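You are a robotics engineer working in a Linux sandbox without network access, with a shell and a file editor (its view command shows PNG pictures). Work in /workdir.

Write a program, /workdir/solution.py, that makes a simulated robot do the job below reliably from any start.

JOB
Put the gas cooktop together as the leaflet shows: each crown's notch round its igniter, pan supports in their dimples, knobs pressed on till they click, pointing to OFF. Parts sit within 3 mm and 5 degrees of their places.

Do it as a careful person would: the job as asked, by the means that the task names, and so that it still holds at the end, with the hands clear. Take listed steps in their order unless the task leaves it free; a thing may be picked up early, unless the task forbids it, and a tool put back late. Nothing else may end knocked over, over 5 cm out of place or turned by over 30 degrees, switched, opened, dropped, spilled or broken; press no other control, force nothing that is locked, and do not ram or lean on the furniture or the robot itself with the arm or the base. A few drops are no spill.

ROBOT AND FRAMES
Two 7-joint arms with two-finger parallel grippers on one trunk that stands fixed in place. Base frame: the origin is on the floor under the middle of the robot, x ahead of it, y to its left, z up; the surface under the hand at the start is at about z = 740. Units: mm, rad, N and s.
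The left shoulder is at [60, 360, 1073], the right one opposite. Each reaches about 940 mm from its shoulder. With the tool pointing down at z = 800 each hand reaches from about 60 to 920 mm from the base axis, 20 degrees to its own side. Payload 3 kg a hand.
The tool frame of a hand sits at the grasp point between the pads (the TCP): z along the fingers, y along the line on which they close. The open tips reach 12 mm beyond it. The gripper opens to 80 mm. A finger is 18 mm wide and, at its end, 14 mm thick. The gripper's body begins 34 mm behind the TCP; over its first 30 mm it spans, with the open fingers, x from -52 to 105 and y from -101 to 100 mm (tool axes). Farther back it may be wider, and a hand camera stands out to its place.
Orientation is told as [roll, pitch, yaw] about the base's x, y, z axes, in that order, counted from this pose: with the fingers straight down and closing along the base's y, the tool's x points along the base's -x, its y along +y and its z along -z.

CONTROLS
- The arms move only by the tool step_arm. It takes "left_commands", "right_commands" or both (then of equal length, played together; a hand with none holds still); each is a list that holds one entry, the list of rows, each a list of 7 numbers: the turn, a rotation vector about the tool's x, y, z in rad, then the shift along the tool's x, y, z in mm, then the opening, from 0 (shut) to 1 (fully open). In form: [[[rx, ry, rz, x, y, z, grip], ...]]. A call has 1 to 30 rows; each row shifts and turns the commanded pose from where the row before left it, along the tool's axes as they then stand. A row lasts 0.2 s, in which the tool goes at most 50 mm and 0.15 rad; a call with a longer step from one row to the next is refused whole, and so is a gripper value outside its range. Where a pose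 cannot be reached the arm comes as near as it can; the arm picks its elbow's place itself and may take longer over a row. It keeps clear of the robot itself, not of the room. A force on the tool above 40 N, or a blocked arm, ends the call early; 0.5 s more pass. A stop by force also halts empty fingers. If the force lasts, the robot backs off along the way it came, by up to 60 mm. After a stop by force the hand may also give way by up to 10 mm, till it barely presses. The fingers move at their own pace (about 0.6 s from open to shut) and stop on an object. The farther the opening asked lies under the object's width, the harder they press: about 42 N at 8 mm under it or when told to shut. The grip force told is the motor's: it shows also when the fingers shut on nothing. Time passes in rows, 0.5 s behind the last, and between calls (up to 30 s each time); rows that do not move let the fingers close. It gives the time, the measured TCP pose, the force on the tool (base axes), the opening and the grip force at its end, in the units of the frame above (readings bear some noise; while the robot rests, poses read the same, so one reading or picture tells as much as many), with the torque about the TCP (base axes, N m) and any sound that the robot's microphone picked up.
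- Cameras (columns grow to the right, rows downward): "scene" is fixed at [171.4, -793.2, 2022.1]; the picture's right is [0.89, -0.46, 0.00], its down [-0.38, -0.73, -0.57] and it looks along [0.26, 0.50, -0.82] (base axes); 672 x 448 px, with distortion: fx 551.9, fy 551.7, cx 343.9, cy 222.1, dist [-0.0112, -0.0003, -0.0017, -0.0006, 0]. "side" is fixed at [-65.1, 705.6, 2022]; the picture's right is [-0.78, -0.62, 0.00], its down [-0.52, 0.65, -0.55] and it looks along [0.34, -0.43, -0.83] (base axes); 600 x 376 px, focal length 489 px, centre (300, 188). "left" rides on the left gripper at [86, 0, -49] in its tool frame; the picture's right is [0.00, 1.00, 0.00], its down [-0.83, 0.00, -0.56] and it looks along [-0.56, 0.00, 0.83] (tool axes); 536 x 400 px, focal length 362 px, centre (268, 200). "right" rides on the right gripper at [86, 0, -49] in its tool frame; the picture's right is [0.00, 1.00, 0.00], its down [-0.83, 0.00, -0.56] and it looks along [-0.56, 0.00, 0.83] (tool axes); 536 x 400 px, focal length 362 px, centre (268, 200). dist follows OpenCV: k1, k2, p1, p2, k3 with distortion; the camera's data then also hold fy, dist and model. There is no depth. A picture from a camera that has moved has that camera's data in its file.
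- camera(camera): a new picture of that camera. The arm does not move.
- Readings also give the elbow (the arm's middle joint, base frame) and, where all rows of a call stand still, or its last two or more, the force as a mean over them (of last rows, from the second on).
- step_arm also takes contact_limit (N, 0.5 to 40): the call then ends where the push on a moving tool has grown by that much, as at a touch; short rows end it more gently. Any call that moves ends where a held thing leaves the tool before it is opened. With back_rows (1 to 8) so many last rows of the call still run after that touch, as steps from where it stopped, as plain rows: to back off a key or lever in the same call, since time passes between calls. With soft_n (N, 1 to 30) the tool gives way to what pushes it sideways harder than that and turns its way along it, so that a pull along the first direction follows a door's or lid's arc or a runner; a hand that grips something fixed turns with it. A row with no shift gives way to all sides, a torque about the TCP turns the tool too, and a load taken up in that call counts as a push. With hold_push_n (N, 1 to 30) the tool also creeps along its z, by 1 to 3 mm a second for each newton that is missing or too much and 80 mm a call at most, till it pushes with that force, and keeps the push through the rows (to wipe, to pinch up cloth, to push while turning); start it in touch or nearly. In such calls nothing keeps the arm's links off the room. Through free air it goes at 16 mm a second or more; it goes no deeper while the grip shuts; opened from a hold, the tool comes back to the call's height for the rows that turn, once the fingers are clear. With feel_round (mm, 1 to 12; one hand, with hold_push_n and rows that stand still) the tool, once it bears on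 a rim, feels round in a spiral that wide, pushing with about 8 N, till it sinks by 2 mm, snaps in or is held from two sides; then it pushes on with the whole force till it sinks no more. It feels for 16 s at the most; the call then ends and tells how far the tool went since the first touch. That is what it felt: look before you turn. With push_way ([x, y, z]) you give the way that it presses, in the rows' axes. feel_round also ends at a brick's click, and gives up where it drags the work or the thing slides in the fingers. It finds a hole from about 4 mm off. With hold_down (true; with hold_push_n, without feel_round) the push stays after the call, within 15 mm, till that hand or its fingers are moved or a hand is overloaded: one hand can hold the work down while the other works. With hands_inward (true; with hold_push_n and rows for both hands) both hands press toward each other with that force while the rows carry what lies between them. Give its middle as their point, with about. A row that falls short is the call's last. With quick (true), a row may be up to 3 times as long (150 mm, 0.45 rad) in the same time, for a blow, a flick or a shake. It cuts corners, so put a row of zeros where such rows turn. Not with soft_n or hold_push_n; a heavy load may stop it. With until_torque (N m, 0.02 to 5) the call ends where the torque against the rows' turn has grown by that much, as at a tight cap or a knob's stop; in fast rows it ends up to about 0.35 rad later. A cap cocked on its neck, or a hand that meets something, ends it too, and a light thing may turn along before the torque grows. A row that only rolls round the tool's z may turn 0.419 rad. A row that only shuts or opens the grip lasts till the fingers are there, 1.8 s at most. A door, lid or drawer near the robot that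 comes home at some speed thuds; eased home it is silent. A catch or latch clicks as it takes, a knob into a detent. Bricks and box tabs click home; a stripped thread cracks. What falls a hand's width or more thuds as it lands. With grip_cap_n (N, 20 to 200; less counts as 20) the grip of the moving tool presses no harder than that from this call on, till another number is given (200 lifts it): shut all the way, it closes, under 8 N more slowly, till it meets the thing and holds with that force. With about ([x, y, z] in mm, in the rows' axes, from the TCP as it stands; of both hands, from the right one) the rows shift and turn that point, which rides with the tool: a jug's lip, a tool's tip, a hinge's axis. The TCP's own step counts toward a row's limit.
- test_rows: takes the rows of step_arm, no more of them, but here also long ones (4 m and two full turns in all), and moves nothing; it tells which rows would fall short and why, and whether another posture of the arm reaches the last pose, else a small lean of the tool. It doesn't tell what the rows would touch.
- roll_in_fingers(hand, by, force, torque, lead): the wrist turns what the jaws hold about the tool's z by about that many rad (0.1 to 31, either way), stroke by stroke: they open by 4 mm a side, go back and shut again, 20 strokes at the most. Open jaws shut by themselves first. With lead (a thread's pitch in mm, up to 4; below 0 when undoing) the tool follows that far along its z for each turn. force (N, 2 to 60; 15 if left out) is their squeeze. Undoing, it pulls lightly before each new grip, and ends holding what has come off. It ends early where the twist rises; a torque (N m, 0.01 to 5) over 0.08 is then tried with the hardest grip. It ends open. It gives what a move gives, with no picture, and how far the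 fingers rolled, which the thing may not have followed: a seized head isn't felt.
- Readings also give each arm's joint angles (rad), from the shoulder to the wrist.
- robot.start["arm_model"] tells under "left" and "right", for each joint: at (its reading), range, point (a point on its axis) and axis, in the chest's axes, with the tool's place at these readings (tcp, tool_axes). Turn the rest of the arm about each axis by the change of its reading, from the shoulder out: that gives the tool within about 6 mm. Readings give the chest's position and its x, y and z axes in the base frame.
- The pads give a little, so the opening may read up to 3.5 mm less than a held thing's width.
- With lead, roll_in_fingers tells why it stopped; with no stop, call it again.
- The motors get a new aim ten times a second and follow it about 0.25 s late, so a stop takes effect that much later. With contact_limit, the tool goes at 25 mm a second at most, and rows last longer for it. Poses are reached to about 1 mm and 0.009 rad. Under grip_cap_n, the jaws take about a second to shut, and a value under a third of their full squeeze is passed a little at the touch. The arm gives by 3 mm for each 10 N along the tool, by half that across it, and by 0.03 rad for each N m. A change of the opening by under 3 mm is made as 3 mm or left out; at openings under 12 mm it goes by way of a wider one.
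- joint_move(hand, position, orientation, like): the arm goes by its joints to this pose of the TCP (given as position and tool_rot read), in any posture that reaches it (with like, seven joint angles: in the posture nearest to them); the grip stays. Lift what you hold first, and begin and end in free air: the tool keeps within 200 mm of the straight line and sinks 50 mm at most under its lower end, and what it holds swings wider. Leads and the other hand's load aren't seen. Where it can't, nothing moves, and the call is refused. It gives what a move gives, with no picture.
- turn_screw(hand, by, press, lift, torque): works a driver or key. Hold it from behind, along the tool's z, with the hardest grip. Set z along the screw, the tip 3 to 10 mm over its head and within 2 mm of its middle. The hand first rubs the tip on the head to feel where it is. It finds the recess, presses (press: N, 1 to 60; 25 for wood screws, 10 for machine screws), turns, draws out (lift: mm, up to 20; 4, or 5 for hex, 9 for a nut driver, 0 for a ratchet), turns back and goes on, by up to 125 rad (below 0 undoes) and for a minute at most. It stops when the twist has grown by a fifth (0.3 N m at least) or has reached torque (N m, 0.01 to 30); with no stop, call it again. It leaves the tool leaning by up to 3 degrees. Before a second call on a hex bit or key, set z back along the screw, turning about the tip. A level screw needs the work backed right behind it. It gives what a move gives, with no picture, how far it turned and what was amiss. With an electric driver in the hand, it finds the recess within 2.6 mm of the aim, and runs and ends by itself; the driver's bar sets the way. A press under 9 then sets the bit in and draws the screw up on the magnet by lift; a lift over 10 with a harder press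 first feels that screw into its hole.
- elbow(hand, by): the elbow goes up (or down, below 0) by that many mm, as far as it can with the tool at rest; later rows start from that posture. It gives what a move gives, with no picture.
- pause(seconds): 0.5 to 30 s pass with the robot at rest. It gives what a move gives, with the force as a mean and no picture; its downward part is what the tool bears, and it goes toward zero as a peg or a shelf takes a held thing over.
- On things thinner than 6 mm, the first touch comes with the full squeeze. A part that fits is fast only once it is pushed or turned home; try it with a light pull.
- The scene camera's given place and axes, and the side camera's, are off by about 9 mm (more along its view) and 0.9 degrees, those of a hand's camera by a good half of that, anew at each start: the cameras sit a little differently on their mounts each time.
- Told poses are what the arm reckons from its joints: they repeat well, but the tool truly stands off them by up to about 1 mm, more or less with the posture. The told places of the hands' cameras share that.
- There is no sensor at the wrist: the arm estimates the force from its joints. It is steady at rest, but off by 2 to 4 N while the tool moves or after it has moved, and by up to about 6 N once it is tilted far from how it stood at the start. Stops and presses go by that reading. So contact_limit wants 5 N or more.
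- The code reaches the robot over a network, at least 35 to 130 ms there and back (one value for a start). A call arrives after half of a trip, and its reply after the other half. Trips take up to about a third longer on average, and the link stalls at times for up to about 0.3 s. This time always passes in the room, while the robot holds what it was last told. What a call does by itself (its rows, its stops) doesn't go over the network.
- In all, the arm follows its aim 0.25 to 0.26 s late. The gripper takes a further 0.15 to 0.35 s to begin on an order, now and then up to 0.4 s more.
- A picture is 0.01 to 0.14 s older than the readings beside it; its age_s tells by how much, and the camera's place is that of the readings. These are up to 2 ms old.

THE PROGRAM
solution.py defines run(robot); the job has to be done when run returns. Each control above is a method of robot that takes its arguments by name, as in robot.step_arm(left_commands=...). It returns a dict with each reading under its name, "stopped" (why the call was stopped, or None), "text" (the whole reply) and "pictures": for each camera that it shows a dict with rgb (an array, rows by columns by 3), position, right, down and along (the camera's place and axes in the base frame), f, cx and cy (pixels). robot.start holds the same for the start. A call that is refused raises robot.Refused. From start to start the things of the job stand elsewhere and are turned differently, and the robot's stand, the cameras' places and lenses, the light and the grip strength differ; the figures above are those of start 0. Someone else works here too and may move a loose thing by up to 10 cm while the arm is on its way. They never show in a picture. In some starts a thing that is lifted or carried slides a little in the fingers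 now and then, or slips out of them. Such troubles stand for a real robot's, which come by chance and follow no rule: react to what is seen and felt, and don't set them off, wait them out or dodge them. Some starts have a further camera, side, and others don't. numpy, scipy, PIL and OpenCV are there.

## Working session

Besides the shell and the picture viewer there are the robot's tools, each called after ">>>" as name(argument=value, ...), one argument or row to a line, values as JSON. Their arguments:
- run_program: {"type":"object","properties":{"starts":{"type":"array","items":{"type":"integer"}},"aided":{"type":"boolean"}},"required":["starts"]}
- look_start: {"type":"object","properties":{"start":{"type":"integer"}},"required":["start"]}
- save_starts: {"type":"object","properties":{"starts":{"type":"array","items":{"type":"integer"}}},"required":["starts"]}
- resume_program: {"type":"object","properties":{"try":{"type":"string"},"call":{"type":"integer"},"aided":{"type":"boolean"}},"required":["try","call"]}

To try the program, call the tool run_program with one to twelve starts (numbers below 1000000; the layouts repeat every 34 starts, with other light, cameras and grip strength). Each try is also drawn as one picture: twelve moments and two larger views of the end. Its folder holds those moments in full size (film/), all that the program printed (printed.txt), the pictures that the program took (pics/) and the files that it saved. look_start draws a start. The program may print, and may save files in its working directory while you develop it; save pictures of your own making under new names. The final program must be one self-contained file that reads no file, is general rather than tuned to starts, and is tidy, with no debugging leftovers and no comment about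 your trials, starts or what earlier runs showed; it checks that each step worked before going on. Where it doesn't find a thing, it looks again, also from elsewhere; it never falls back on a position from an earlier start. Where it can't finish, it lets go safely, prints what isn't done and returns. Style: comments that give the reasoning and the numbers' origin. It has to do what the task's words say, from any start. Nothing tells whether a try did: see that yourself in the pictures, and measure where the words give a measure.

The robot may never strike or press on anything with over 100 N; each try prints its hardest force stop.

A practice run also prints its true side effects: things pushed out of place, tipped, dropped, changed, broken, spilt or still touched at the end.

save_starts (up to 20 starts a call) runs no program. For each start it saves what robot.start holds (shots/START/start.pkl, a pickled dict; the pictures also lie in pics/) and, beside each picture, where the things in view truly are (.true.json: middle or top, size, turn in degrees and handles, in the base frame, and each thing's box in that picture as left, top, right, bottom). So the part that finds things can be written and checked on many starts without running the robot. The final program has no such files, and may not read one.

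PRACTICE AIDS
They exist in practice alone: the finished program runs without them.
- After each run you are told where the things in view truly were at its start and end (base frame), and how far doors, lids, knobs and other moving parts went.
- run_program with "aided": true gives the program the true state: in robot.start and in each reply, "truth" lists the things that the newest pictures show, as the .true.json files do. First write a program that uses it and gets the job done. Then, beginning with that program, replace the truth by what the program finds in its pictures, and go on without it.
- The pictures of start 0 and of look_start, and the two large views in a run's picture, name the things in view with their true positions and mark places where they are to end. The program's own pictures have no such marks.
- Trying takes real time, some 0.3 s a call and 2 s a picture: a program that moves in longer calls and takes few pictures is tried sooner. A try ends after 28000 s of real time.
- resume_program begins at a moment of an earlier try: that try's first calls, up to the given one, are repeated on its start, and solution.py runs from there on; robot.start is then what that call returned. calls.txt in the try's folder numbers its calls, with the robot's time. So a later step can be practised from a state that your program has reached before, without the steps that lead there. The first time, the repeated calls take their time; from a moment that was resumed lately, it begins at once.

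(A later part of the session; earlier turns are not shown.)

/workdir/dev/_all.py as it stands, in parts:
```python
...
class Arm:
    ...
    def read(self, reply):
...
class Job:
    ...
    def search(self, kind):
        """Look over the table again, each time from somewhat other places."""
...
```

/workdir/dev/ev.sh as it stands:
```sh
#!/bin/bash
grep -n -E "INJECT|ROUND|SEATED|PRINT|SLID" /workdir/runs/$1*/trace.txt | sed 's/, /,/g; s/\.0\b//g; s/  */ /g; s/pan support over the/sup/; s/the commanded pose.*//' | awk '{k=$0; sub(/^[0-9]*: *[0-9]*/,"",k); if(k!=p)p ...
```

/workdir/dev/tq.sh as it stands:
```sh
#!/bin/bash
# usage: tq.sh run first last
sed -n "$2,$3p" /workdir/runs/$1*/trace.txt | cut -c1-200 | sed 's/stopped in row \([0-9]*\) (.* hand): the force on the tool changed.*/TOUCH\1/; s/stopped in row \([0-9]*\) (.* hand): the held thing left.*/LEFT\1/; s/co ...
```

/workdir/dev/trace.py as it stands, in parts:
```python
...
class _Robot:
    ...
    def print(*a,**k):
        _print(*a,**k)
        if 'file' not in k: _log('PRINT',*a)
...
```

>>> run_program(
  starts=[110,111,112,120,121,122,123,124,126,127,128,129],
  aided=true,
)

```text
start 110: the program ran to its end; ended at 540 s after 340 calls; force stops 0; side effects: none; picture: runs/027_start110/film.png
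truly, at the start (base frame, mm): large burner crown middle [597.0, 364.0, 751.0], turned -147.0 degrees; large burner cap middle [718.0, 378.0, 746.0], turned 23.0 degrees; pan support middle [424.0, 462.0, 762.0], turned 99.0 degrees; spindle seal middle [885.0, -234.0, 744.0], turned -65.0 degrees; small burner crown middle [627.0, -355.0, 751.0], turned -144.0 degrees; small burner cap middle [487.0, -538.0, 746.0], turned 106.0 degrees; pan support middle [429.0, -367.0, 762.0], turned -170.0 degrees; spindle seal middle [720.0, -273.0, 744.0], turned 149.0 degrees; cooktop knob middle [753.0, -497.0, 753.0], turned 121.0 degrees; cooktop knob middle [812.0, -253.0, 753.0], turned -125.0 degrees; leaflet middle [829.0, 73.0, 873.0], turned -105.0 degrees
truly, at the end (base frame, mm): large burner cap middle [505.0, 161.0, 816.0], turned 3.0 degrees; pan support middle [505.0, 160.0, 812.0], turned 90.0 degrees; spindle seal middle [450.0, -178.0, 794.0], turned -20.0 degrees; small burner crown middle [505.0, -35.0, 804.0], turned -90.0 degrees; small burner cap middle [505.0, -34.0, 816.0], turned 179.0 degrees; pan support middle [505.0, -35.0, 812.0], turned -90.0 degrees; spindle seal middle [560.0, -178.0, 794.0], turned -130.0 degrees; cooktop knob middle [560.0, -178.0, 805.0], turned -90.0 degrees; cooktop knob middle [450.0, -178.0, 805.0], turned -90.0 degrees
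small cap: the right arm was stopped: stopped in row 18 (right hand): the held thing left the tool; the commanded pose is now the measured one
near seal: the right arm was stopped: stopped in row 18 (right hand): the held thing left the tool; the commanded pose is now the measured one
The cooktop is put together.
time 540 real 495 cpu 52 calls 340 pics 77

start 111: the program ran to its end; ended at 472 s after 320 calls; force stops 0; side effects: none; picture: runs/027_start111/film.png
truly, at the start (base frame, mm): large burner crown middle [725.0, 305.0, 751.0], turned -108.0 degrees; large burner cap middle [708.0, 418.0, 746.0], turned 106.0 degrees; pan support middle [486.0, 425.0, 762.0], turned -152.0 degrees; spindle seal middle [818.0, -270.0, 744.0], turned -162.0 degrees; small burner crown middle [854.0, -366.0, 751.0], turned -90.0 degrees; small burner cap middle [875.0, -491.0, 746.0], turned 6.0 degrees; pan support middle [509.0, -424.0, 762.0], turned -96.0 degrees; spindle seal middle [618.0, -589.0, 744.0], turned 144.0 degrees; cooktop knob middle [732.0, -442.0, 753.0], turned 180.0 degrees; cooktop knob middle [684.0, -353.0, 753.0], turned 159.0 degrees
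truly, at the end (base frame, mm): large burner crown middle [555.0, 110.0, 804.0], turned -91.0 degrees; large burner cap middle [555.0, 109.0, 816.0], turned 67.0 degrees; pan support middle [555.0, 110.0, 812.0], turned -180.0 degrees; spindle seal middle [500.0, -228.0, 794.0], turned 159.0 degrees; small burner crown middle [556.0, -85.0, 804.0], turned -90.0 degrees; small burner cap middle [556.0, -84.0, 816.0], turned 26.0 degrees; pan support middle [556.0, -85.0, 812.0], turned -90.0 degrees; spindle seal middle [610.0, -228.0, 794.0], turned -47.0 degrees; cooktop knob middle [610.0, -228.0, 805.0], turned -90.0 degrees; cooktop knob middle [500.0, -228.0, 805.0], turned -90.0 degrees
far seal: the right arm was stopped: stopped in row 12 (right hand): the held thing left the tool; the commanded pose is now the measured one
The cooktop is put together.
time 472 real 422 cpu 41 calls 320 pics 76

start 112: the program ran to its end; ended at 533 s after 344 calls; force stops 0; side effects: none; picture: runs/027_start112/film.png
truly, at the start (base frame, mm): large burner crown middle [662.0, 314.0, 751.0], turned 174.0 degrees; large burner cap middle [680.0, 493.0, 746.0], turned 66.0 degrees; pan support middle [421.0, 536.0, 762.0], turned 169.0 degrees; spindle seal middle [651.0, -27.0, 744.0], turned -108.0 degrees; small burner crown middle [541.0, -264.0, 751.0], turned 108.0 degrees; small burner cap middle [666.0, -244.0, 746.0], turned 45.0 degrees; pan support middle [377.0, -392.0, 762.0], turned 96.0 degrees; spindle seal middle [547.0, -332.0, 744.0], turned 176.0 degrees; cooktop knob middle [516.0, -493.0, 753.0], turned 20.0 degrees; cooktop knob middle [762.0, -267.0, 753.0], turned 28.0 degrees; leaflet middle [801.0, 33.0, 873.0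], turned -96.0 degrees
truly, at the end (base frame, mm): large burner crown middle [456.0, 210.0, 804.0], turned -90.0 degrees; large burner cap middle [456.0, 210.0, 816.0], turned 26.0 degrees; pan support middle [455.0, 210.0, 812.0], turned 90.0 degrees; spindle seal middle [401.0, -128.0, 794.0], turned -48.0 degrees; small burner crown middle [456.0, 15.0, 804.0], turned -89.0 degrees; small burner cap middle [455.0, 16.0, 816.0], turned 5.0 degrees; pan support middle [455.0, 16.0, 812.0], turned -180.0 degrees; spindle seal middle [510.0, -127.0, 794.0], turned -116.0 degrees; cooktop knob middle [510.0, -128.0, 805.0], turned -90.0 degrees; cooktop knob middle [400.0, -128.0, 805.0], turned -90.0 degrees
pan support over the small burner: the right arm was stopped: stopped in row 3 (right hand): the held thing left the tool; the commanded pose is now the measured one
near knob: the right arm was stopped: stopped in row 5 (right hand): the held thing left the tool; the commanded pose is now the measured one
near knob: the right arm was stopped: stopped in row 8 (right hand): the held thing left the tool; the commanded pose is now the measured one
The cooktop is put together.
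time 533 real 494 cpu 54 calls 344 pics 80

start 120: the program ran to its end; ended at 953 s after 548 calls; force stops 0; side effects: none; picture: runs/027_start120/film.png
truly, at the start (base frame, mm): large burner crown middle [751.0, 282.0, 751.0], turned -47.0 degrees; large burner cap middle [634.0, 426.0, 746.0], turned 103.0 degrees; pan support middle [410.0, 408.0, 762.0], turned -166.0 degrees; spindle seal middle [613.0, -353.0, 744.0], turned 79.0 degrees; small burner crown middle [614.0, -475.0, 751.0], turned -45.0 degrees; small burner cap middle [797.0, -331.0, 746.0], turned 160.0 degrees; pan support middle [406.0, -476.0, 762.0], turned 177.0 degrees; spindle seal middle [579.0, -553.0, 744.0], turned 165.0 degrees; cooktop knob middle [755.0, -432.0, 753.0], turned 162.0 degrees; cooktop knob middle [877.0, -422.0, 753.0], turned -170.0 degrees; leaflet middle [854.0, -34.0, 873.0], turned -94.0 degrees
truly, at the end (base frame, mm): large burner crown middle [505.0, 110.0, 804.0], turned -90.0 degrees; large burner cap middle [504.0, 110.0, 816.0], turned 63.0 degrees; pan support middle [505.0, 110.0, 812.0], turned 180.0 degrees; spindle seal middle [450.0, -228.0, 794.0], turned -1.0 degrees; small burner crown middle [506.0, -85.0, 804.0], turned -90.0 degrees; small burner cap middle [158.0, 95.0, 52.0], turned -116.0 degrees; pan support middle [406.0, -476.0, 762.0], turned 177.0 degrees; spindle seal middle [560.0, -228.0, 794.0], turned -155.0 degrees; cooktop knob middle [560.0, -228.0, 805.0], turned -92.0 degrees; cooktop knob middle [450.0, -228.0, 805.0], turned -89.0 degrees
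small cap: the right arm was stopped: stopped in row 5 (right hand): the held thing left the tool; the commanded pose is now the measured one
small cap: the small cap couldn't be handed over
small cap: the small cap couldn't be handed over
small cap: the small cap couldn't be handed over
small cap: the small cap couldn't be handed over
small cap: the small cap couldn't be handed over
small cap: the small cap couldn't be handed over
small cap: the small cap couldn't be handed over
small cap: the small cap couldn't be handed over
small cap: the right arm was stopped: stopped in row 9 (right hand): the held thing left the tool; the commanded pose is now the measured one
small cap: no small cap was found
small cap: no small cap was found
far knob: the right arm was stopped: stopped in row 4 (right hand): the held thing left the tool; the commanded pose is now the measured one
far knob: the right arm was stopped: stopped in row 5 (right hand): the held thing left the tool; the commanded pose is now the measured one
Not done: small cap, pan support over the small burner
time 953 real 882 cpu 187 calls 548 pics 107

start 121: the program ran to its end; ended at 420 s after 291 calls; force stops 0; side effects: none; picture: runs/027_start121/film.png
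truly, at the start (base frame, mm): large burner crown middle [569.0, 240.0, 751.0], turned 117.0 degrees; large burner cap middle [755.0, 304.0, 746.0], turned -100.0 degrees; pan support middle [470.0, 425.0, 762.0], turned 178.0 degrees; spindle seal middle [767.0, -297.0, 744.0], turned -25.0 degrees; small burner crown middle [822.0, -546.0, 751.0], turned -123.0 degrees; small burner cap middle [704.0, -470.0, 746.0], turned -110.0 degrees; pan support middle [399.0, -457.0, 762.0], turned 90.0 degrees; spindle seal middle [610.0, -637.0, 744.0], turned -56.0 degrees; cooktop knob middle [570.0, -505.0, 753.0], turned -150.0 degrees; cooktop knob middle [861.0, -325.0, 753.0], turned 145.0 degrees
truly, at the end (base frame, mm): large burner crown middle [505.0, 60.0, 804.0], turned -90.0 degrees; large burner cap middle [505.0, 60.0, 816.0], turned -140.0 degrees; pan support middle [505.0, 60.0, 812.0], turned 90.0 degrees; small burner crown middle [505.0, -135.0, 804.0], turned -90.0 degrees; small burner cap middle [505.0, -135.0, 816.0], turned -70.0 degrees; pan support middle [506.0, -135.0, 812.0], turned 90.0 degrees; cooktop knob middle [560.0, -278.0, 805.0], turned -90.0 degrees; cooktop knob middle [450.0, -278.0, 805.0], turned -90.0 degrees
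pan support over the small burner: the pan support has been moved
The cooktop is put together.
time 420 real 390 cpu 34 calls 291 pics 71

start 122: the program ran to its end; ended at 386 s after 265 calls; force stops 0; side effects: none; picture: runs/027_start122/film.png
truly, at the start (base frame, mm): large burner crown middle [513.0, 654.0, 751.0], turned 13.0 degrees; large burner cap middle [652.0, 642.0, 746.0], turned -169.0 degrees; pan support middle [321.0, 740.0, 762.0], turned 33.0 degrees; spindle seal middle [586.0, -73.0, 744.0], turned 179.0 degrees; small burner crown middle [768.0, 27.0, 751.0], turned 41.0 degrees; small burner cap middle [662.0, 26.0, 746.0], turned -117.0 degrees; pan support middle [362.0, -103.0, 762.0], turned 164.0 degrees; spindle seal middle [748.0, -79.0, 744.0], turned 111.0 degrees; cooktop knob middle [546.0, -256.0, 753.0], turned 98.0 degrees; cooktop knob middle [687.0, -81.0, 753.0], turned -80.0 degrees; leaflet middle [773.0, 309.0, 873.0], turned -87.0 degrees
truly, at the end (base frame, mm): large burner crown middle [406.0, 460.0, 804.0], turned -90.0 degrees; large burner cap middle [405.0, 460.0, 816.0], turned -169.0 degrees; pan support middle [405.0, 460.0, 812.0], turned 0.0 degrees; spindle seal middle [460.0, 122.0, 794.0], turned 158.0 degrees; small burner crown middle [406.0, 265.0, 804.0], turned -90.0 degrees; small burner cap middle [405.0, 265.0, 816.0], turned -137.0 degrees; pan support middle [405.0, 265.0, 812.0], turned -90.0 degrees; spindle seal middle [350.0, 122.0, 794.0], turned 151.0 degrees; cooktop knob middle [350.0, 122.0, 805.0], turned -90.0 degrees; cooktop knob middle [460.0, 122.0, 805.0], turned -90.0 degrees; bearing ring middle [580.0, -635.0, 744.0], turned -90.0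 degrees; bearing ring middle [560.0, -725.0, 744.0], turned -90.0 degrees; chrome base ring middle [550.0, -815.0, 745.0], turned -90.0 degrees
The cooktop is put together.
time 386 real 371 cpu 31 calls 265 pics 67

start 123: the program ran to its end; ended at 465 s after 307 calls; force stops 1, the hardest at 40 N; side effects: none; picture: runs/027_start123/film.png
truly, at the start (base frame, mm): large burner crown middle [589.0, 449.0, 751.0], turned -77.0 degrees; large burner cap middle [722.0, 496.0, 746.0], turned -108.0 degrees; pan support middle [379.0, 485.0, 762.0], turned -13.0 degrees; spindle seal middle [886.0, -201.0, 744.0], turned -47.0 degrees; small burner crown middle [597.0, -397.0, 751.0], turned 91.0 degrees; small burner cap middle [648.0, -311.0, 746.0], turned -133.0 degrees; pan support middle [416.0, -355.0, 762.0], turned 94.0 degrees; spindle seal middle [736.0, -368.0, 744.0], turned -9.0 degrees; cooktop knob middle [649.0, -135.0, 753.0], turned -51.0 degrees; cooktop knob middle [810.0, -247.0, 753.0], turned 145.0 degrees; leaflet middle [824.0, 99.0, 873.0], turned -92.0 degrees
truly, at the end (base frame, mm): large burner crown middle [455.0, 210.0, 804.0], turned -90.0 degrees; large burner cap middle [455.0, 210.0, 816.0], turned -148.0 degrees; pan support middle [454.0, 209.0, 812.0], turned 0.0 degrees; spindle seal middle [400.0, -128.0, 794.0], turned -24.0 degrees; small burner crown middle [455.0, 16.0, 804.0], turned -90.0 degrees; small burner cap middle [455.0, 17.0, 816.0], turned -93.0 degrees; pan support middle [455.0, 15.0, 812.0], turned -180.0 degrees; cooktop knob middle [400.0, -128.0, 805.0], turned -90.0 degrees; cooktop knob middle [510.0, -128.0, 805.0], turned -90.0 degrees
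far seal: the right arm was stopped: stopped in row 9 (right hand): the held thing left the tool; the commanded pose is now the measured one
The cooktop is put together.
time 465 real 448 cpu 43 calls 307 pics 72

start 124: the program ran to its end; ended at 482 s after 316 calls; force stops 0; side effects: none; picture: runs/027_start124/film.png
truly, at the start (base frame, mm): large burner crown middle [596.0, 229.0, 751.0], turned -130.0 degrees; large burner cap middle [721.0, 308.0, 746.0], turned 153.0 degrees; pan support middle [420.0, 302.0, 762.0], turned -96.0 degrees; spindle seal middle [823.0, -382.0, 744.0], turned -177.0 degrees; small burner crown middle [707.0, -302.0, 751.0], turned -171.0 degrees; small burner cap middle [806.0, -505.0, 746.0], turned -176.0 degrees; pan support middle [433.0, -442.0, 762.0], turned -92.0 degrees; spindle seal middle [905.0, -408.0, 744.0], turned -153.0 degrees; cooktop knob middle [752.0, -368.0, 753.0], turned 97.0 degrees; cooktop knob middle [616.0, -543.0, 753.0], turned -133.0 degrees; leaflet middle [863.0, -24.0, 873.0], turned -97.0 degrees
truly, at the end (base frame, mm): large burner crown middle [506.0, 60.0, 804.0], turned -90.0 degrees; large burner cap middle [505.0, 60.0, 816.0], turned 113.0 degrees; pan support middle [505.0, -135.0, 812.0], turned -90.0 degrees; spindle seal middle [560.0, -277.0, 794.0], turned 124.0 degrees; small burner crown middle [505.0, -134.0, 804.0], turned -90.0 degrees; small burner cap middle [505.0, -135.0, 816.0], turned -136.0 degrees; pan support middle [505.0, 60.0, 812.0], turned 0.0 degrees; spindle seal middle [450.0, -277.0, 794.0], turned -113.0 degrees; cooktop knob middle [450.0, -278.0, 805.0], turned -91.0 degrees; cooktop knob middle [560.0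, -278.0, 805.0], turned -90.0 degrees
large crown: the large crown has been moved
The cooktop is put together.
time 482 real 429 cpu 37 calls 316 pics 73

start 126: the program ran to its end; ended at 505 s after 321 calls; force stops 0; side effects: none; picture: runs/027_start126/film.png
truly, at the start (base frame, mm): large burner crown middle [791.0, 347.0, 751.0], turned 2.0 degrees; large burner cap middle [686.0, 430.0, 746.0], turned -76.0 degrees; pan support middle [508.0, 524.0, 762.0], turned -105.0 degrees; spindle seal middle [805.0, -340.0, 744.0], turned -1.0 degrees; small burner crown middle [709.0, -299.0, 751.0], turned -92.0 degrees; small burner cap middle [729.0, -410.0, 746.0], turned 121.0 degrees; pan support middle [524.0, -411.0, 762.0], turned -27.0 degrees; spindle seal middle [810.0, -155.0, 744.0], turned 41.0 degrees; cooktop knob middle [839.0, -253.0, 753.0], turned -57.0 degrees; cooktop knob middle [894.0, -484.0, 753.0], turned -17.0 degrees
truly, at the end (base frame, mm): large burner crown middle [605.0, 160.0, 804.0], turned -90.0 degrees; large burner cap middle [606.0, 159.0, 816.0], turned -96.0 degrees; pan support middle [606.0, 161.0, 812.0], turned -180.0 degrees; spindle seal middle [660.0, -178.0, 794.0], turned 99.0 degrees; small burner crown middle [606.0, -35.0, 804.0], turned -90.0 degrees; small burner cap middle [605.0, -35.0, 816.0], turned 164.0 degrees; pan support middle [605.0, -35.0, 812.0], turned -90.0 degrees; cooktop knob middle [660.0, -178.0, 805.0], turned -90.0 degrees; cooktop knob middle [550.0, -178.0, 805.0], turned -90.0 degrees
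large cap: the large cap has been moved
small cap: the right arm was stopped: stopped in row 4 (right hand): the held thing left the tool; the commanded pose is now the measured one
The cooktop is put together.
time 505 real 432 cpu 36 calls 321 pics 74

start 127: the program ran to its end; ended at 454 s after 291 calls; force stops 0; side effects: none; picture: runs/027_start127/film.png
truly, at the start (base frame, mm): large burner crown middle [550.0, 446.0, 751.0], turned -169.0 degrees; large burner cap middle [771.0, 507.0, 746.0], turned -136.0 degrees; pan support middle [362.0, 451.0, 762.0], turned -75.0 degrees; spindle seal middle [827.0, -153.0, 744.0], turned 32.0 degrees; small burner crown middle [898.0, -229.0, 751.0], turned 38.0 degrees; small burner cap middle [575.0, -393.0, 746.0], turned 173.0 degrees; pan support middle [363.0, -385.0, 762.0], turned 73.0 degrees; spindle seal middle [733.0, -452.0, 744.0], turned -87.0 degrees; cooktop knob middle [637.0, -255.0, 753.0], turned -33.0 degrees; cooktop knob middle [646.0, -132.0, 753.0], turned 115.0 degrees; leaflet middle [797.0, 142.0, 873.0], turned -91.0 degrees
truly, at the end (base frame, mm): large burner crown middle [456.0, 210.0, 804.0], turned -90.0 degrees; large burner cap middle [455.0, 210.0, 816.0], turned -176.0 degrees; pan support middle [455.0, 210.0, 812.0], turned 0.0 degrees; spindle seal middle [400.0, -128.0, 794.0], turned 32.0 degrees; small burner crown middle [455.0, 15.0, 804.0], turned -90.0 degrees; small burner cap middle [455.0, 15.0, 816.0], turned -147.0 degrees; pan support middle [455.0, 15.0, 812.0], turned 90.0 degrees; spindle seal middle [510.0, -128.0, 794.0], turned 12.0 degrees; cooktop knob middle [510.0, -128.0, 805.0], turned -90.0 degrees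; cooktop knob middle [400.0, -128.0, 805.0], turned -91.0 degrees
The cooktop is put together.
time 454 real 417 cpu 38 calls 291 pics 67

start 128: the program ran to its end; ended at 472 s after 301 calls; force stops 0; side effects: none; picture: runs/027_start128/film.png
truly, at the start (base frame, mm): large burner crown middle [624.0, 432.0, 751.0], turned -23.0 degrees; large burner cap middle [747.0, 580.0, 746.0], turned 80.0 degrees; pan support middle [436.0, 540.0, 762.0], turned -22.0 degrees; spindle seal middle [688.0, -114.0, 744.0], turned -125.0 degrees; small burner crown middle [597.0, -232.0, 751.0], turned 178.0 degrees; small burner cap middle [597.0, -314.0, 746.0], turned 26.0 degrees; pan support middle [413.0, -353.0, 762.0], turned -113.0 degrees; spindle seal middle [845.0, -109.0, 744.0], turned -85.0 degrees; cooktop knob middle [859.0, -256.0, 753.0], turned -16.0 degrees; cooktop knob middle [773.0, -369.0, 753.0], turned 90.0 degrees
truly, at the end (base frame, mm): large burner crown middle [506.0, 261.0, 804.0], turned -90.0 degrees; large burner cap middle [505.0, 261.0, 816.0], turned 39.0 degrees; pan support middle [506.0, 261.0, 812.0], turned -90.0 degrees; small burner crown middle [506.0, 65.0, 804.0], turned -90.0 degrees; small burner cap middle [505.0, 65.0, 816.0], turned 66.0 degrees; pan support middle [506.0, 65.0, 812.0], turned 0.0 degrees; spindle seal middle [560.0, -77.0, 794.0], turned -66.0 degrees; cooktop knob middle [450.0, -78.0, 805.0], turned -90.0 degrees; cooktop knob middle [560.0, -78.0, 805.0], turned -90.0 degrees
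The cooktop is put together.
time 472 real 445 cpu 47 calls 301 pics 68

start 129: the program ran to its end; ended at 874 s after 461 calls; force stops 0; side effects: none; picture: runs/027_start129/film.png
truly, at the start (base frame, mm): large burner crown middle [535.0, 289.0, 751.0], turned -121.0 degrees; large burner cap middle [668.0, 415.0, 746.0], turned -178.0 degrees; pan support middle [370.0, 429.0, 762.0], turned 5.0 degrees; spindle seal middle [714.0, -454.0, 744.0], turned 127.0 degrees; small burner crown middle [691.0, -253.0, 751.0], turned 88.0 degrees; small burner cap middle [693.0, -572.0, 746.0], turned 139.0 degrees; pan support middle [447.0, -545.0, 762.0], turned 84.0 degrees; spindle seal middle [652.0, -126.0, 744.0], turned 51.0 degrees; cooktop knob middle [730.0, -327.0, 753.0], turned 86.0 degrees; cooktop knob middle [506.0, -401.0, 753.0], turned -157.0 degrees; leaflet middle [809.0, 22.0, 873.0], turned -93.0 degrees; burner carton middle [955.0, 420.0, 790.0], turned -81.0 degrees
truly, at the end (base frame, mm): large burner crown middle [456.0, 110.0, 804.0], turned -90.0 degrees; large burner cap middle [455.0, 110.0, 816.0], turned 140.0 degrees; pan support middle [455.0, 111.0, 812.0], turned -90.0 degrees; spindle seal middle [510.0, -228.0, 794.0], turned -133.0 degrees; small burner crown middle [455.0, -85.0, 804.0], turned -90.0 degrees; small burner cap middle [455.0, -85.0, 816.0], turned -174.0 degrees; pan support middle [455.0, -84.0, 812.0], turned 90.0 degrees; spindle seal middle [686.0, -131.0, 745.0], turned 100.0 degrees; cooktop knob middle [730.0, -327.0, 753.0], turned 86.0 degrees; cooktop knob middle [510.0, -228.0, 805.0], turned -89.0 degrees
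large crown: the left arm was stopped: stopped in row 5 (left hand): the held thing left the tool; the commanded pose is now the measured one
large crown: the left arm was stopped: stopped in row 6 (left hand): the held thing left the tool; the commanded pose is now the measured one
small crown: the right arm was stopped: stopped in row 8 (right hand): the held thing left the tool; the commanded pose is now the measured one
small cap: the right arm was stopped: stopped in row 4 (right hand): the held thing left the tool; the commanded pose is now the measured one
small cap: the small cap has been moved
near seal: the right arm was stopped: stopped in row 4 (right hand): the held thing left the tool; the commanded pose is now the measured one
near seal: no hand can get at the spindle seal
near seal: no hand can get at the spindle seal
near seal: no hand can get at the spindle seal
near seal: no hand can get at the spindle seal
near seal: no hand can get at the spindle seal
near seal: no hand can get at the spindle seal
near seal: no hand can get at the spindle seal
near seal: no hand can get at the spindle seal
near seal: no hand can get at the spindle seal
near seal: no hand can get at the spindle seal
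near seal: no hand can get at the spindle seal
Not done: near seal, near knob
time 874 real 890 cpu 311 calls 461 pics 107
```

```bash
cd /workdir; cat /tmp/move.txt | cut -c1-330; bash dev/ev.sh 027_start120 240 | sed -n 3,8p; n=$(grep -n "handed over" runs/027_start120/trace.txt | head -1 | cut -d: -f1); bash dev/tq.sh 027_start120 $((n-32)) $((n+14))
```

```text
0 n20 knob [ 995. -365.] loc[ 490. -332.] d935 STUCK | knob [ 951. -318.] loc[ 445. -284.] d891 STUCK
1 n20 knob [ 920. -310.] loc[ 368. -276.] d861 STUCK
2 n20 spindle seal [838. 200.] loc[432. -69.] d794 STUCK | spindle seal [887. 139.] loc[ 481. -131.] d856 STUCK
3 n20 
4 n20 
5 n20 
6 n20 spindle seal [ 971. -302.] loc[ 467. -363.] d912 STUCK
7 n20 small crown [ 529. -284.] loc[  25. -248.] d475 aside pan support | spindle seal [ 966. -260.] loc[ 462. -223.] d911 STUCK
8 n20 
9 n20 spindle seal [ 872. -245.] loc[ 321. -161.] d820 slide 60
10 n20 
11 n20 small cap [ 861. -248.] loc[ 357. -210.] d809 aside knob | knob [ 995. -272.] loc[ 490. -234.] d939 STUCK
12 n20 spindle seal [ 985. -321.] loc[ 432. -235.] d925 STUCK
13 n20 
14 n20 knob [ 984. -236.] loc[ 430. -246.] d932 STUCK
15 n20 spindle seal [858. -64.] loc[ 456. -130.] d851 STUCK
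16 n20 large cap [836. 241.] loc[332. 375.] d785 STUCK
17 n20 
18 n20 knob [ 970. -393.] loc[ 465. -313.] d910 STUCK
19 n20 
20 n20 small crown [813.  59.] loc[ 406. -208.] d810 STUCK | small crown [825.  59.] loc[ 418. -208.] d822 STUCK
21 n20 spindle seal [ 967. -193.] loc[ 511. -207.] d922 STUCK | spindle seal [ 957. -159.] loc[ 501. -173.] d919 STUCK
22 n20 
23 n20 
24 n20 spindle seal [798. -63.] loc[193. -29.] d795 STUCK
25 n20 small crown [ 969. -299.] loc[ 517. -318.] d911 STUCK
26 n20 spindle seal [921. -93.] loc[ 420. -156.] d902 STUCK
27 n20 
28 n20 
29 n20 large cap [938. 597.] loc[330. 582.] d909 STUCK | spindle seal [ 947. -159.] loc[ 339. -175.] d909 STUCK
30 n20 
31 n20 
32 n20 
33 n20 knob [ 925. -280.] loc[ 521. -246.] d869 slide 60
142: 159 SEATED large cap [([504,110,816],63,0,[810,822])]
156: 180 PRINT small cap: the right arm was stopped: stopped in row 5 (right hand): the held thing left the tool; 
164: 188 ROUND small cap [790,-326,843] [([758.6,-283.2,743.5],180,1)] [([504,110,816],0),([758,-284,746],180)]
186: 236 PRINT small cap: the small cap couldn't be handed over
275: 452 PRINT small cap: the right arm was stopped: stopped in row 9 (right hand): the held thing left the tool; 
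283: 461 ROUND small cap [430,-88,1040] [] [([504,110,816],0),([158,95,52],180)]
 177 TOOK small cap right c2.4 [796.8,-331.1,755.5] [50,0,0] direct
 180 #129 line_up r 19 [789.5,-326.1,842.3] [0,0.3,49.7] f [0.5,-0.7,2.2] w 0 e [350,-356,1222] LEFT5
 180 PRINT small cap: the right arm was stopped: LEFT5
 181 #130 empty_hands r 3 [789.7,-325.7,842.8] [-0.1,0.2,49.7] f [-0.4,-1.2,2.8] w 0 e [350,-356,1223] 
 184 #132 views_round r 11 [733.1,-378.4,1031] [-0.1,14.6,2.6] f [-0.6,0.4,1.7] w 0 e [309,-357,1284] 
 185 #133 views_round r 2 [733.1,-378.4,1031.1] [-0.1,14.6,2.7] f [-0.6,0.4,1.8] w 80.1 e [309,-357,1284] 
 185 LOOK v035 views_round
 187 #136 views_round r 5 [744.2,-278.1,1027.7] [0,17.1,2.5] f [0.8,0.5,2.5] w 80.1 e [331,-326,1252] 
 188 #137 views_round r 2 [744.1,-278.5,1027.8] [0,17.1,2.5] f [0.8,0.5,2.6] w 80.1 e [331,-326,1252] 
 188 LOOK v036 views_round
 188 ROUND small cap [790,-326,843] [([758.6,-283.2,743.5],180,1)] [([504,110,816],0),([758,-284,746],180)]
 196 #140 take r 17 [758.7,-283.5,825.3] [0.1,-15.9,98.5] f [-0.4,1.6,4.5] w 80.1 e [346,-396,1227] 
 197 #141 take r 2 [758.6,-283.5,825.4] [0.1,-15.9,98.4] f [-0.6,1.7,4.5] w 69.1 e [346,-396,1227] 
 197 LOOK v037 watch
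 197 fit refit m0.94 n141 d [-0.2,0.4,0] rpy[0,0,0] -> [758.4,-282.8,751] 0
 197 fit refit m0.31 n146 d [0.2,-2.2,0] rpy[0,0,0] -> [758.8,-285.4,740] 0
 200 #143 close_on r 3 [758.6,-283.5,825.4] [0.1,-15.9,98.4] f [-0.5,1.6,4.6] w 69.1 e [346,-396,1227] 
 203 #144 close_on r 16 {'cl': 8} [758.7,-283.7,755.6] [-0.1,-16.3,98.2] f [0.7,-0.5,2.3] w 69.1 e [364,-397,1186] 
 203 LOOK v038 close_on
 203 fit refit m0.49 n195 d [-0.3,0.8,0] rpy[0,0,0] -> [758.1,-282,751] 0
 205 #146 close_on r 3 {'cl': 8} [758.8,-283.7,755.7] [-0.1,-16.3,98.2] f [0.6,-0.5,2.4] w 69.1 e [364,-397,1186] 
 207 #147 clasp r 2 [758.3,-283.2,756] [-0.1,-16.3,98.2] f [-0.9,-0.3,2.9] w 52.8 e [364,-397,1187] 
 207 TOOK small cap right c28.6 [758.6,-283.8,756] [98.2,16,0] STAGE
 211 #149 hand_over r 19 [430.8,-279,1040.2] [-0.2,0,0.1] f [0.1,1.3,-0.3] w 52.8 e [-21,-328,1388] 
 215 #150 hand_over r 14 [429.6,0.2,1040.4] [89.7,-30.2,0.1] f [-1.2,-1.4,0] w 52.8 e [130,-328,1390] 
 220 #151 hand_over l 22 [427.7,80.6,1039.4] [-90,60,-0.1] f [-2.2,-3.8,-2.4] w 80.1 e [114,350,1395] 
 221 #152 hand_over l 2 [427.7,80.6,1039.4] [-90,60,-0.1] f [-2.3,-3.6,-2.2] w 69.1 e [114,350,1395] 
 224 #153 hand_over l 15 {'cl': 8} [428.2,20.7,1039.4] [-90,60,-0.1] f [-3.1,-2.5,-3.2] w 69.1 e [126,333,1392] 
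 226 #154 clasp l 2 [429.4,24.2,1038.7] [-89.9,60.2,0.5] f [-1.5,5.2,-1.7] w 11.9 e [125,334,1392] 
 228 #155 clasp l 2 [427.8,20.9,1038.8] [-90.5,60.2,-0.3] f [-2.1,-2.4,-2.7] w 69.3 e [126,333,1392] 
 232 #156 hand_over l 20 [430.7,279.7,1041.5] [0,-0.3,0.1] f [-1.3,-2.1,1.5] w 69.3 e [-17,358,1390] 
 236 #157 hand_over r 17 [430.1,-280,1039.1] [0.1,0.4,0.1] f [-1,-0.7,-0.8] w 52.6 e [-20,-333,1389] 
 236 PRINT small cap: the small cap couldn't be handed over
 237 #158 empty_hands r 3 [430,-279.9,1039] [0.2,0.4,0.1] f [-1,-0.8,-0.8] w 52.6 e [-20,-333,1389] 
 240 #160 hand_over l 7 [340.1,475.9,1059.8] [0,0.3,-0.1] f [-0.7,-1.8,0] w 69.3 e [-114,350,1349] 
 241 #162 hand_over r 3 [430.1,-280.5,1040.1] [0,-0.3,0.1] f [-1.2,-1,1] w 52.6 e [-22,-333,1388] 
 244 #163 hand_over r 14 [430.7,0.3,1039.4] [90,-29.8,0] f [-0.9,0.4,0.6] w 52.6 e [132,-327,1390] 
 249 #164 hand_over l 22 [428.8,80.6,1037.8] [-90.2,60,-0.1] f [-4.3,-1.9,-1.9] w 69.3 e [117,350,1395] 
 250 #165 hand_over l 2 [428.9,80.7,1037.9] [-90.1,60,-0.1] f [-4.2,-1.6,-1.6] w 69.3 e [116,350,1395] 
 254 #166 hand_over l 15 {'cl': 8} [428.7,20.8,1038] [-90.1,60,-0.1] f [-1.6,-2,-3.1] w 69.3 e [127,333,1391] 
 256 #167 clasp l 2 [428.5,21.2,1038] [-90.1,60.4,-0.1] f [-0.9,-0.3,-2.5] w 11.7 e [127,333,1392] 
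 258 #168 clasp l 2 [428.9,20.7,1038.2] [-89.5,60,0.5] f [-2.9,-2.4,-3] w 68.6 e [126,333,1392] 
 262 #169 hand_over l 19 [430,279.9,1039.3] [-0.4,-0.3,-0.3] f [-3.3,-2.3,2.9] w 68.6 e [-17,363,1390] 
 266 #170 hand_over r 17 [429.8,-280.2,1040.7] [0.1,-0.3,0.1] f [0.6,1.8,1.7] w 52.6 e [-23,-333,1388] 
 266 PRINT small cap: the small cap couldn't be handed over
 267 #171 empty_hands r 3 [429.7,-280,1040.6] [0.1,-0.2,0.1] f [0.6,1.7,1.8] w 52.6 e [-23,-333,1388] 
 269 #173 hand_over l 7 [339.2,475.7,1060.9] [0.3,0.2,0] f [-1.7,-2.2,-1.1] w 68.6 e [-117,355,1347] 
```

```bash
cd /workdir && bash dev/ev.sh 027_start129 240 | head -28; grep SURVEY runs/027_start129/trace.txt
```

```text
65: 91 PRINT large crown: the left arm was stopped: stopped in row 5 (left hand): the held thing left the tool; 
73: 100 ROUND large crown [532,286,835] [([550.4,289.5,755],0,0.84)] [([552,289,751],0),([691,-253,751],0)]
87: 120 PRINT large crown: the left arm was stopped: stopped in row 6 (left hand): the held thing left the tool; 
95: 129 ROUND large crown [535,262,836] [([597.3,278.4,747],180,0.86)] []
152: 219 SEATED large crown [([456,110,804],-90,0,[793,815])]
167: 240 PRINT small crown: the right arm was stopped: stopped in row 8 (right hand): the held thing left the tool; 
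175: 252 ROUND small crown [653,-226,838] [([673.6,-219.9,755],0,0.72)] [([456,110,804],0),([673,-219,751],0)]
207: 298 SEATED small crown [([455,-85,804],-90,0,[793,815])]
231: 327 SEATED large cap [([455,110,816],140,0,[810,822])]
246: 347 PRINT small cap: the right arm was stopped: stopped in row 4 (right hand): the held thing left the tool; 
254: 355 ROUND small cap [692,-572,843] [([693.5,-573.4,747.5],0,1)] [([455,110,816],0),([694,-573,746],0)]
266: 368 ROUND small cap [693,-573,747] [([658.8,-481.9,747.5],0,0.97)] [([455,110,816],0),([659,-481,746],0)]
267: 368 PRINT small cap: the small cap has been moved
296: 395 SEATED small cap [([455,-85,816],-174,0,[810,822])]
325: 425 SEATED sup large burner [([455,111,812],-90,0,[790,834])]
358: 458 SEATED sup small burner [([455,-84,812],90,0,[790,834])]
387: 489 SEATED far seal [([510,-228,794],-133,0,[790,799])]
397: 509 PRINT near seal: the right arm was stopped: stopped in row 4 (right hand): the held thing left the tool; 
405: 517 ROUND spindle seal [652,-127,818] [([687.1,-131.7,744.5],180,0.99)] [([510,-228,794],0),([686,-131,745],180)]
412: 545 ROUND spindle seal [687,-132,745] [([687.1,-131.4,744.5],180,0.95)] [([510,-228,794],0),([686,-131,745],180)]
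413: 545 PRINT near seal: no hand can get at the spindle seal
420: 572 ROUND spindle seal [687,-131,744] [([687,-131.6,744.5],180,0.99)] [([510,-228,794],0),([686,-131,745],180)]
421: 572 PRINT near seal: no hand can get at the spindle seal
428: 598 ROUND spindle seal [687,-132,744] [([687,-131.5,744.5],180,0.97)] [([510,-228,794],0),([686,-131,745],180)]
429: 598 PRINT near seal: no hand can get at the spindle seal
436: 625 ROUND spindle seal [687,-132,744] [([687.2,-131.6,744.5],180,1)] [([510,-228,794],0),([686,-131,745],180)]
437: 625 PRINT near seal: no hand can get at the spindle seal
444: 653 ROUND spindle seal [687,-132,744] [([687.1,-131.5,744.5],180,0.95)] [([510,-228,794],0),([686,-131,745],180)]
   62 SURVEY leaflet [714.3, 25.7, 740.0] rpy[-0.0, 0.0, -3.0] 
```

```bash
cd /workdir && cat dev/inject.py dev/exp4.py && grep -n "n_lines\|LEFT" /dev/null; python - <<'E'
import glob,re
# all real drops so far
for f in sorted(glob.glob('/workdir/runs/02[3567]*/trace.txt')):
    L=open(f).read().split('\n')
    for i,l in enumerate(L):
        if 'PRINT' in l and 'held thing left' in l:
            c=L[i-1]; p=re.search(r'(\[[^\]]*\])',c)[1]; who=c.split()[2]
            r=next((x for x in L[i:i+14] if 'ROUND' in x),'')
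            m=re.search(r'ROUND ([a-z ]+) \[.*?\] (\[.*?\)\]|\[\])',r)
            print(f.split('/')[-2][:3],f.split('/')[-2][9:],who,re.search(r'row (\d+)',l)[1],p,m and m[1],m and m[2][-42:])
E
```

```text
# dev: make parts slip out at random during carries, with a random twist of the hand
import random as _rnd
_go=Arm.go; _LEFT={}
def go(self,*path,**k):
    if self.load and _sys._getframe(1).f_code.co_name=='find_way' and apart(self.at,path[-1])>120:
        if not _LEFT: _rnd.seed(int(abs(self.robot.start['right_position'][0])*10)+SEED)
        kind=self.load.kind; n=_LEFT.setdefault(kind,2 if kind in(SEAL,KNOB,SUPPORT) else 1)
        if n and _rnd.random()<RATE:
            _LEFT[kind]-=1
            st=list(between([self.at,*path],20.)); i=_rnd.randrange(3,max(len(st)-2,4))
            _go(self,*[p for p in path if 0],st[0]) if 0 else None
            for ch in np.array_split(st[:i],len(st[:i])//28+1): self.play(ch)
            if kind is not SUPPORT:
                at=self.at.copy(); tw=at+stance((0,0,12),0,_rnd.uniform(-.7,.35)-at[4])
                if Relief(_JOB[0].scene.bodies()).clearance(arm_points(self,tw,80)) and self.can_follow([tw]): self.move(tw)
            _log('INJECT',kind.name,_r(self.at[:3]),_r(np.degrees(self.at[3:])))
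            d=heading(_rnd.uniform(0,6.3))*_rnd.uniform(0,16)
            self.grip=80; self.play([self.at+stance(d*j,0) for j in (1,2,3)]); self.grip=0; self.stay(3)
            raise Setback('injected slip')
    return _go(self,*path,**k)
Arm.go=go
SEED=0; RATE=.7
# dev: turn each round part over before it is installed
_fill=Job.fill
def fill(self,seat):
    if seat.kind is not SUPPORT and not seat.name.startswith('near'):
        try:
            g=self.take(seat); k=seat.kind
            arm=self.hand_over(g.arm)
            _log('FLIPPED in hand',arm.side,arm.opening,_pp(arm.hold))
            arm.look()
            foot=Part(k,arm.tool*arm.hold).foot
            arm.hold=arm.tool.inverse()*Pose.level(*foot,0)
            at=staging_stance(arm,self.arms,seat,self.scene)
            self.travel(arm,raised(at,30)); part=arm.load; self.put_down(arm)
            self.scene.loose.remove(part); self.fallen.add(k); self.look_round(arm,k,part.middle)
        except (Setback,self.refusal) as e: print('spoil',seat.name,e)
    _fill(self,seat)
Job.fill=fill
023 68 line_up 11 [626.1, 369.3, 845.0] large cap [([642.5, 405.6, 747.5], 0.0, 0.99)]
023 88 line_up 4 [299.5, 772.4, 866.1] pan support 0.98), ([319.5, 741.3, 779.0], 0.0, 0.81)]
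023 88 line_up 12 [523.9, 65.3, 846.3] knob  0.95), ([572.6, 34.0, 754.0], 0.0, 0.94)]
023 89 line_up 8 [536.3, 356.2, 837.4] large crown [([561.6, 401.6, 751.5], 1.0, 0.81)]
023 90 set_aside 5 [707.3, -301.4, 822.7] small crown [([704.6, -298.9, 755.0], 0.0, 0.8)]
025 97 set_aside 15 [525.7, -302.6, 815.2] spindle seal [([538.8, -296.6, 744.3], 0.0, 1.0)]
026 110 line_up 4 [485.9, -538.0, 842.4] small cap [([489.3, -532.7, 747.5], 0.0, 1.0)]
026 111 line_up 5 [713.5, 294.1, 835.6] large crown [([796.2, 364.6, 747.0], 180.0, 0.86)]
026 111 set_aside 13 [652.7, -435.9, 790.3] spindle seal [([650.0, -434.4, 744.3], 0.0, 0.95)]
026 112 line_up 4 [680.2, 493.1, 842.9] large cap [([681.4, 491.4, 747.5], 0.0, 1.0)]
026 112 line_up 14 [510.4, -220.9, 851.3] knob .97), ([510.7, -244.9, 759.6], 0.0, 0.83)]
026 113 line_up 5 [467.8, -258.5, 847.1] small crown [([467.4, -301.5, 755.0], 0.0, 0.85)]
026 113 line_up 9 [644.5, -374.3, 835.5] spindle seal .0), ([662.4, -408.9, 744.5], 180.0, 1.0)]
026 113 line_up 9 [577.3, -227.6, 838.6] spindle seal 0), ([590.1, -307.6, 744.5], 180.0, 0.97)]
027 110 line_up 18 [501.3, -130.8, 846.9] small cap [([500.4, -181.3, 797.5], 0.0, 0.99)]
027 110 set_aside 18 [601.3, -315.4, 813.6] spindle seal [([583.7, -283.0, 744.3], 0.0, 1.0)]
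027 111 line_up 12 [615.1, -369.9, 838.2] spindle seal .96), ([618.9, -410.2, 744.3], 0.0, 0.99)]
027 112 line_up 3 [380.6, -430.5, 860.4] pan support [([379.1, -394.6, 779.0], 0.0, 0.85)]
027 112 line_up 5 [753.3, -265.5, 841.9] knob [([737.7, -256.2, 754.0], 0.0, 0.97)]
027 112 line_up 8 [651.2, -247.5, 842.7] knob [([688.9, -248.1, 754.0], 0.0, 0.95)]
027 120 line_up 5 [789.5, -326.1, 842.3] small cap [([758.6, -283.2, 743.5], 180.0, 1.0)]
027 120 hand_over 9 [430.2, -88.2, 1040.4] small cap 0, 816.0], 0), ([158.0, 95.0, 52.0], 180)]
027 120 line_up 4 [755.5, -431.7, 843.8] knob .82), ([753.5, -433.7, 754.0], 0.0, 0.98)]
027 120 line_up 5 [749.3, -428.4, 845.7] knob .82), ([748.8, -438.7, 754.0], 0.0, 0.99)]
027 123 line_up 9 [641.8, -268.4, 840.4] spindle seal  1.0), ([628.4, -302.6, 744.3], 0.0, 1.0)]
027 126 line_up 4 [729.8, -410.6, 843.8] small cap [([731.1, -411.6, 747.5], 0.0, 1.0)]
027 129 line_up 5 [531.9, 286.3, 834.9] large crown [([550.4, 289.5, 755.0], 0.0, 0.84)]
027 129 line_up 6 [535.1, 261.5, 836.0] large crown [([597.3, 278.4, 747.0], 180.0, 0.86)]
027 129 line_up 8 [653.0, -225.5, 837.8] small crown [([673.6, -219.9, 755.0], 0.0, 0.72)]
027 129 line_up 4 [692.3, -572.4, 843.3] small cap [([693.5, -573.4, 747.5], 0.0, 1.0)]
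027 129 set_aside 4 [652.1, -126.9, 818.0] spindle seal [([687.1, -131.7, 744.5], 180.0, 0.99)]
```

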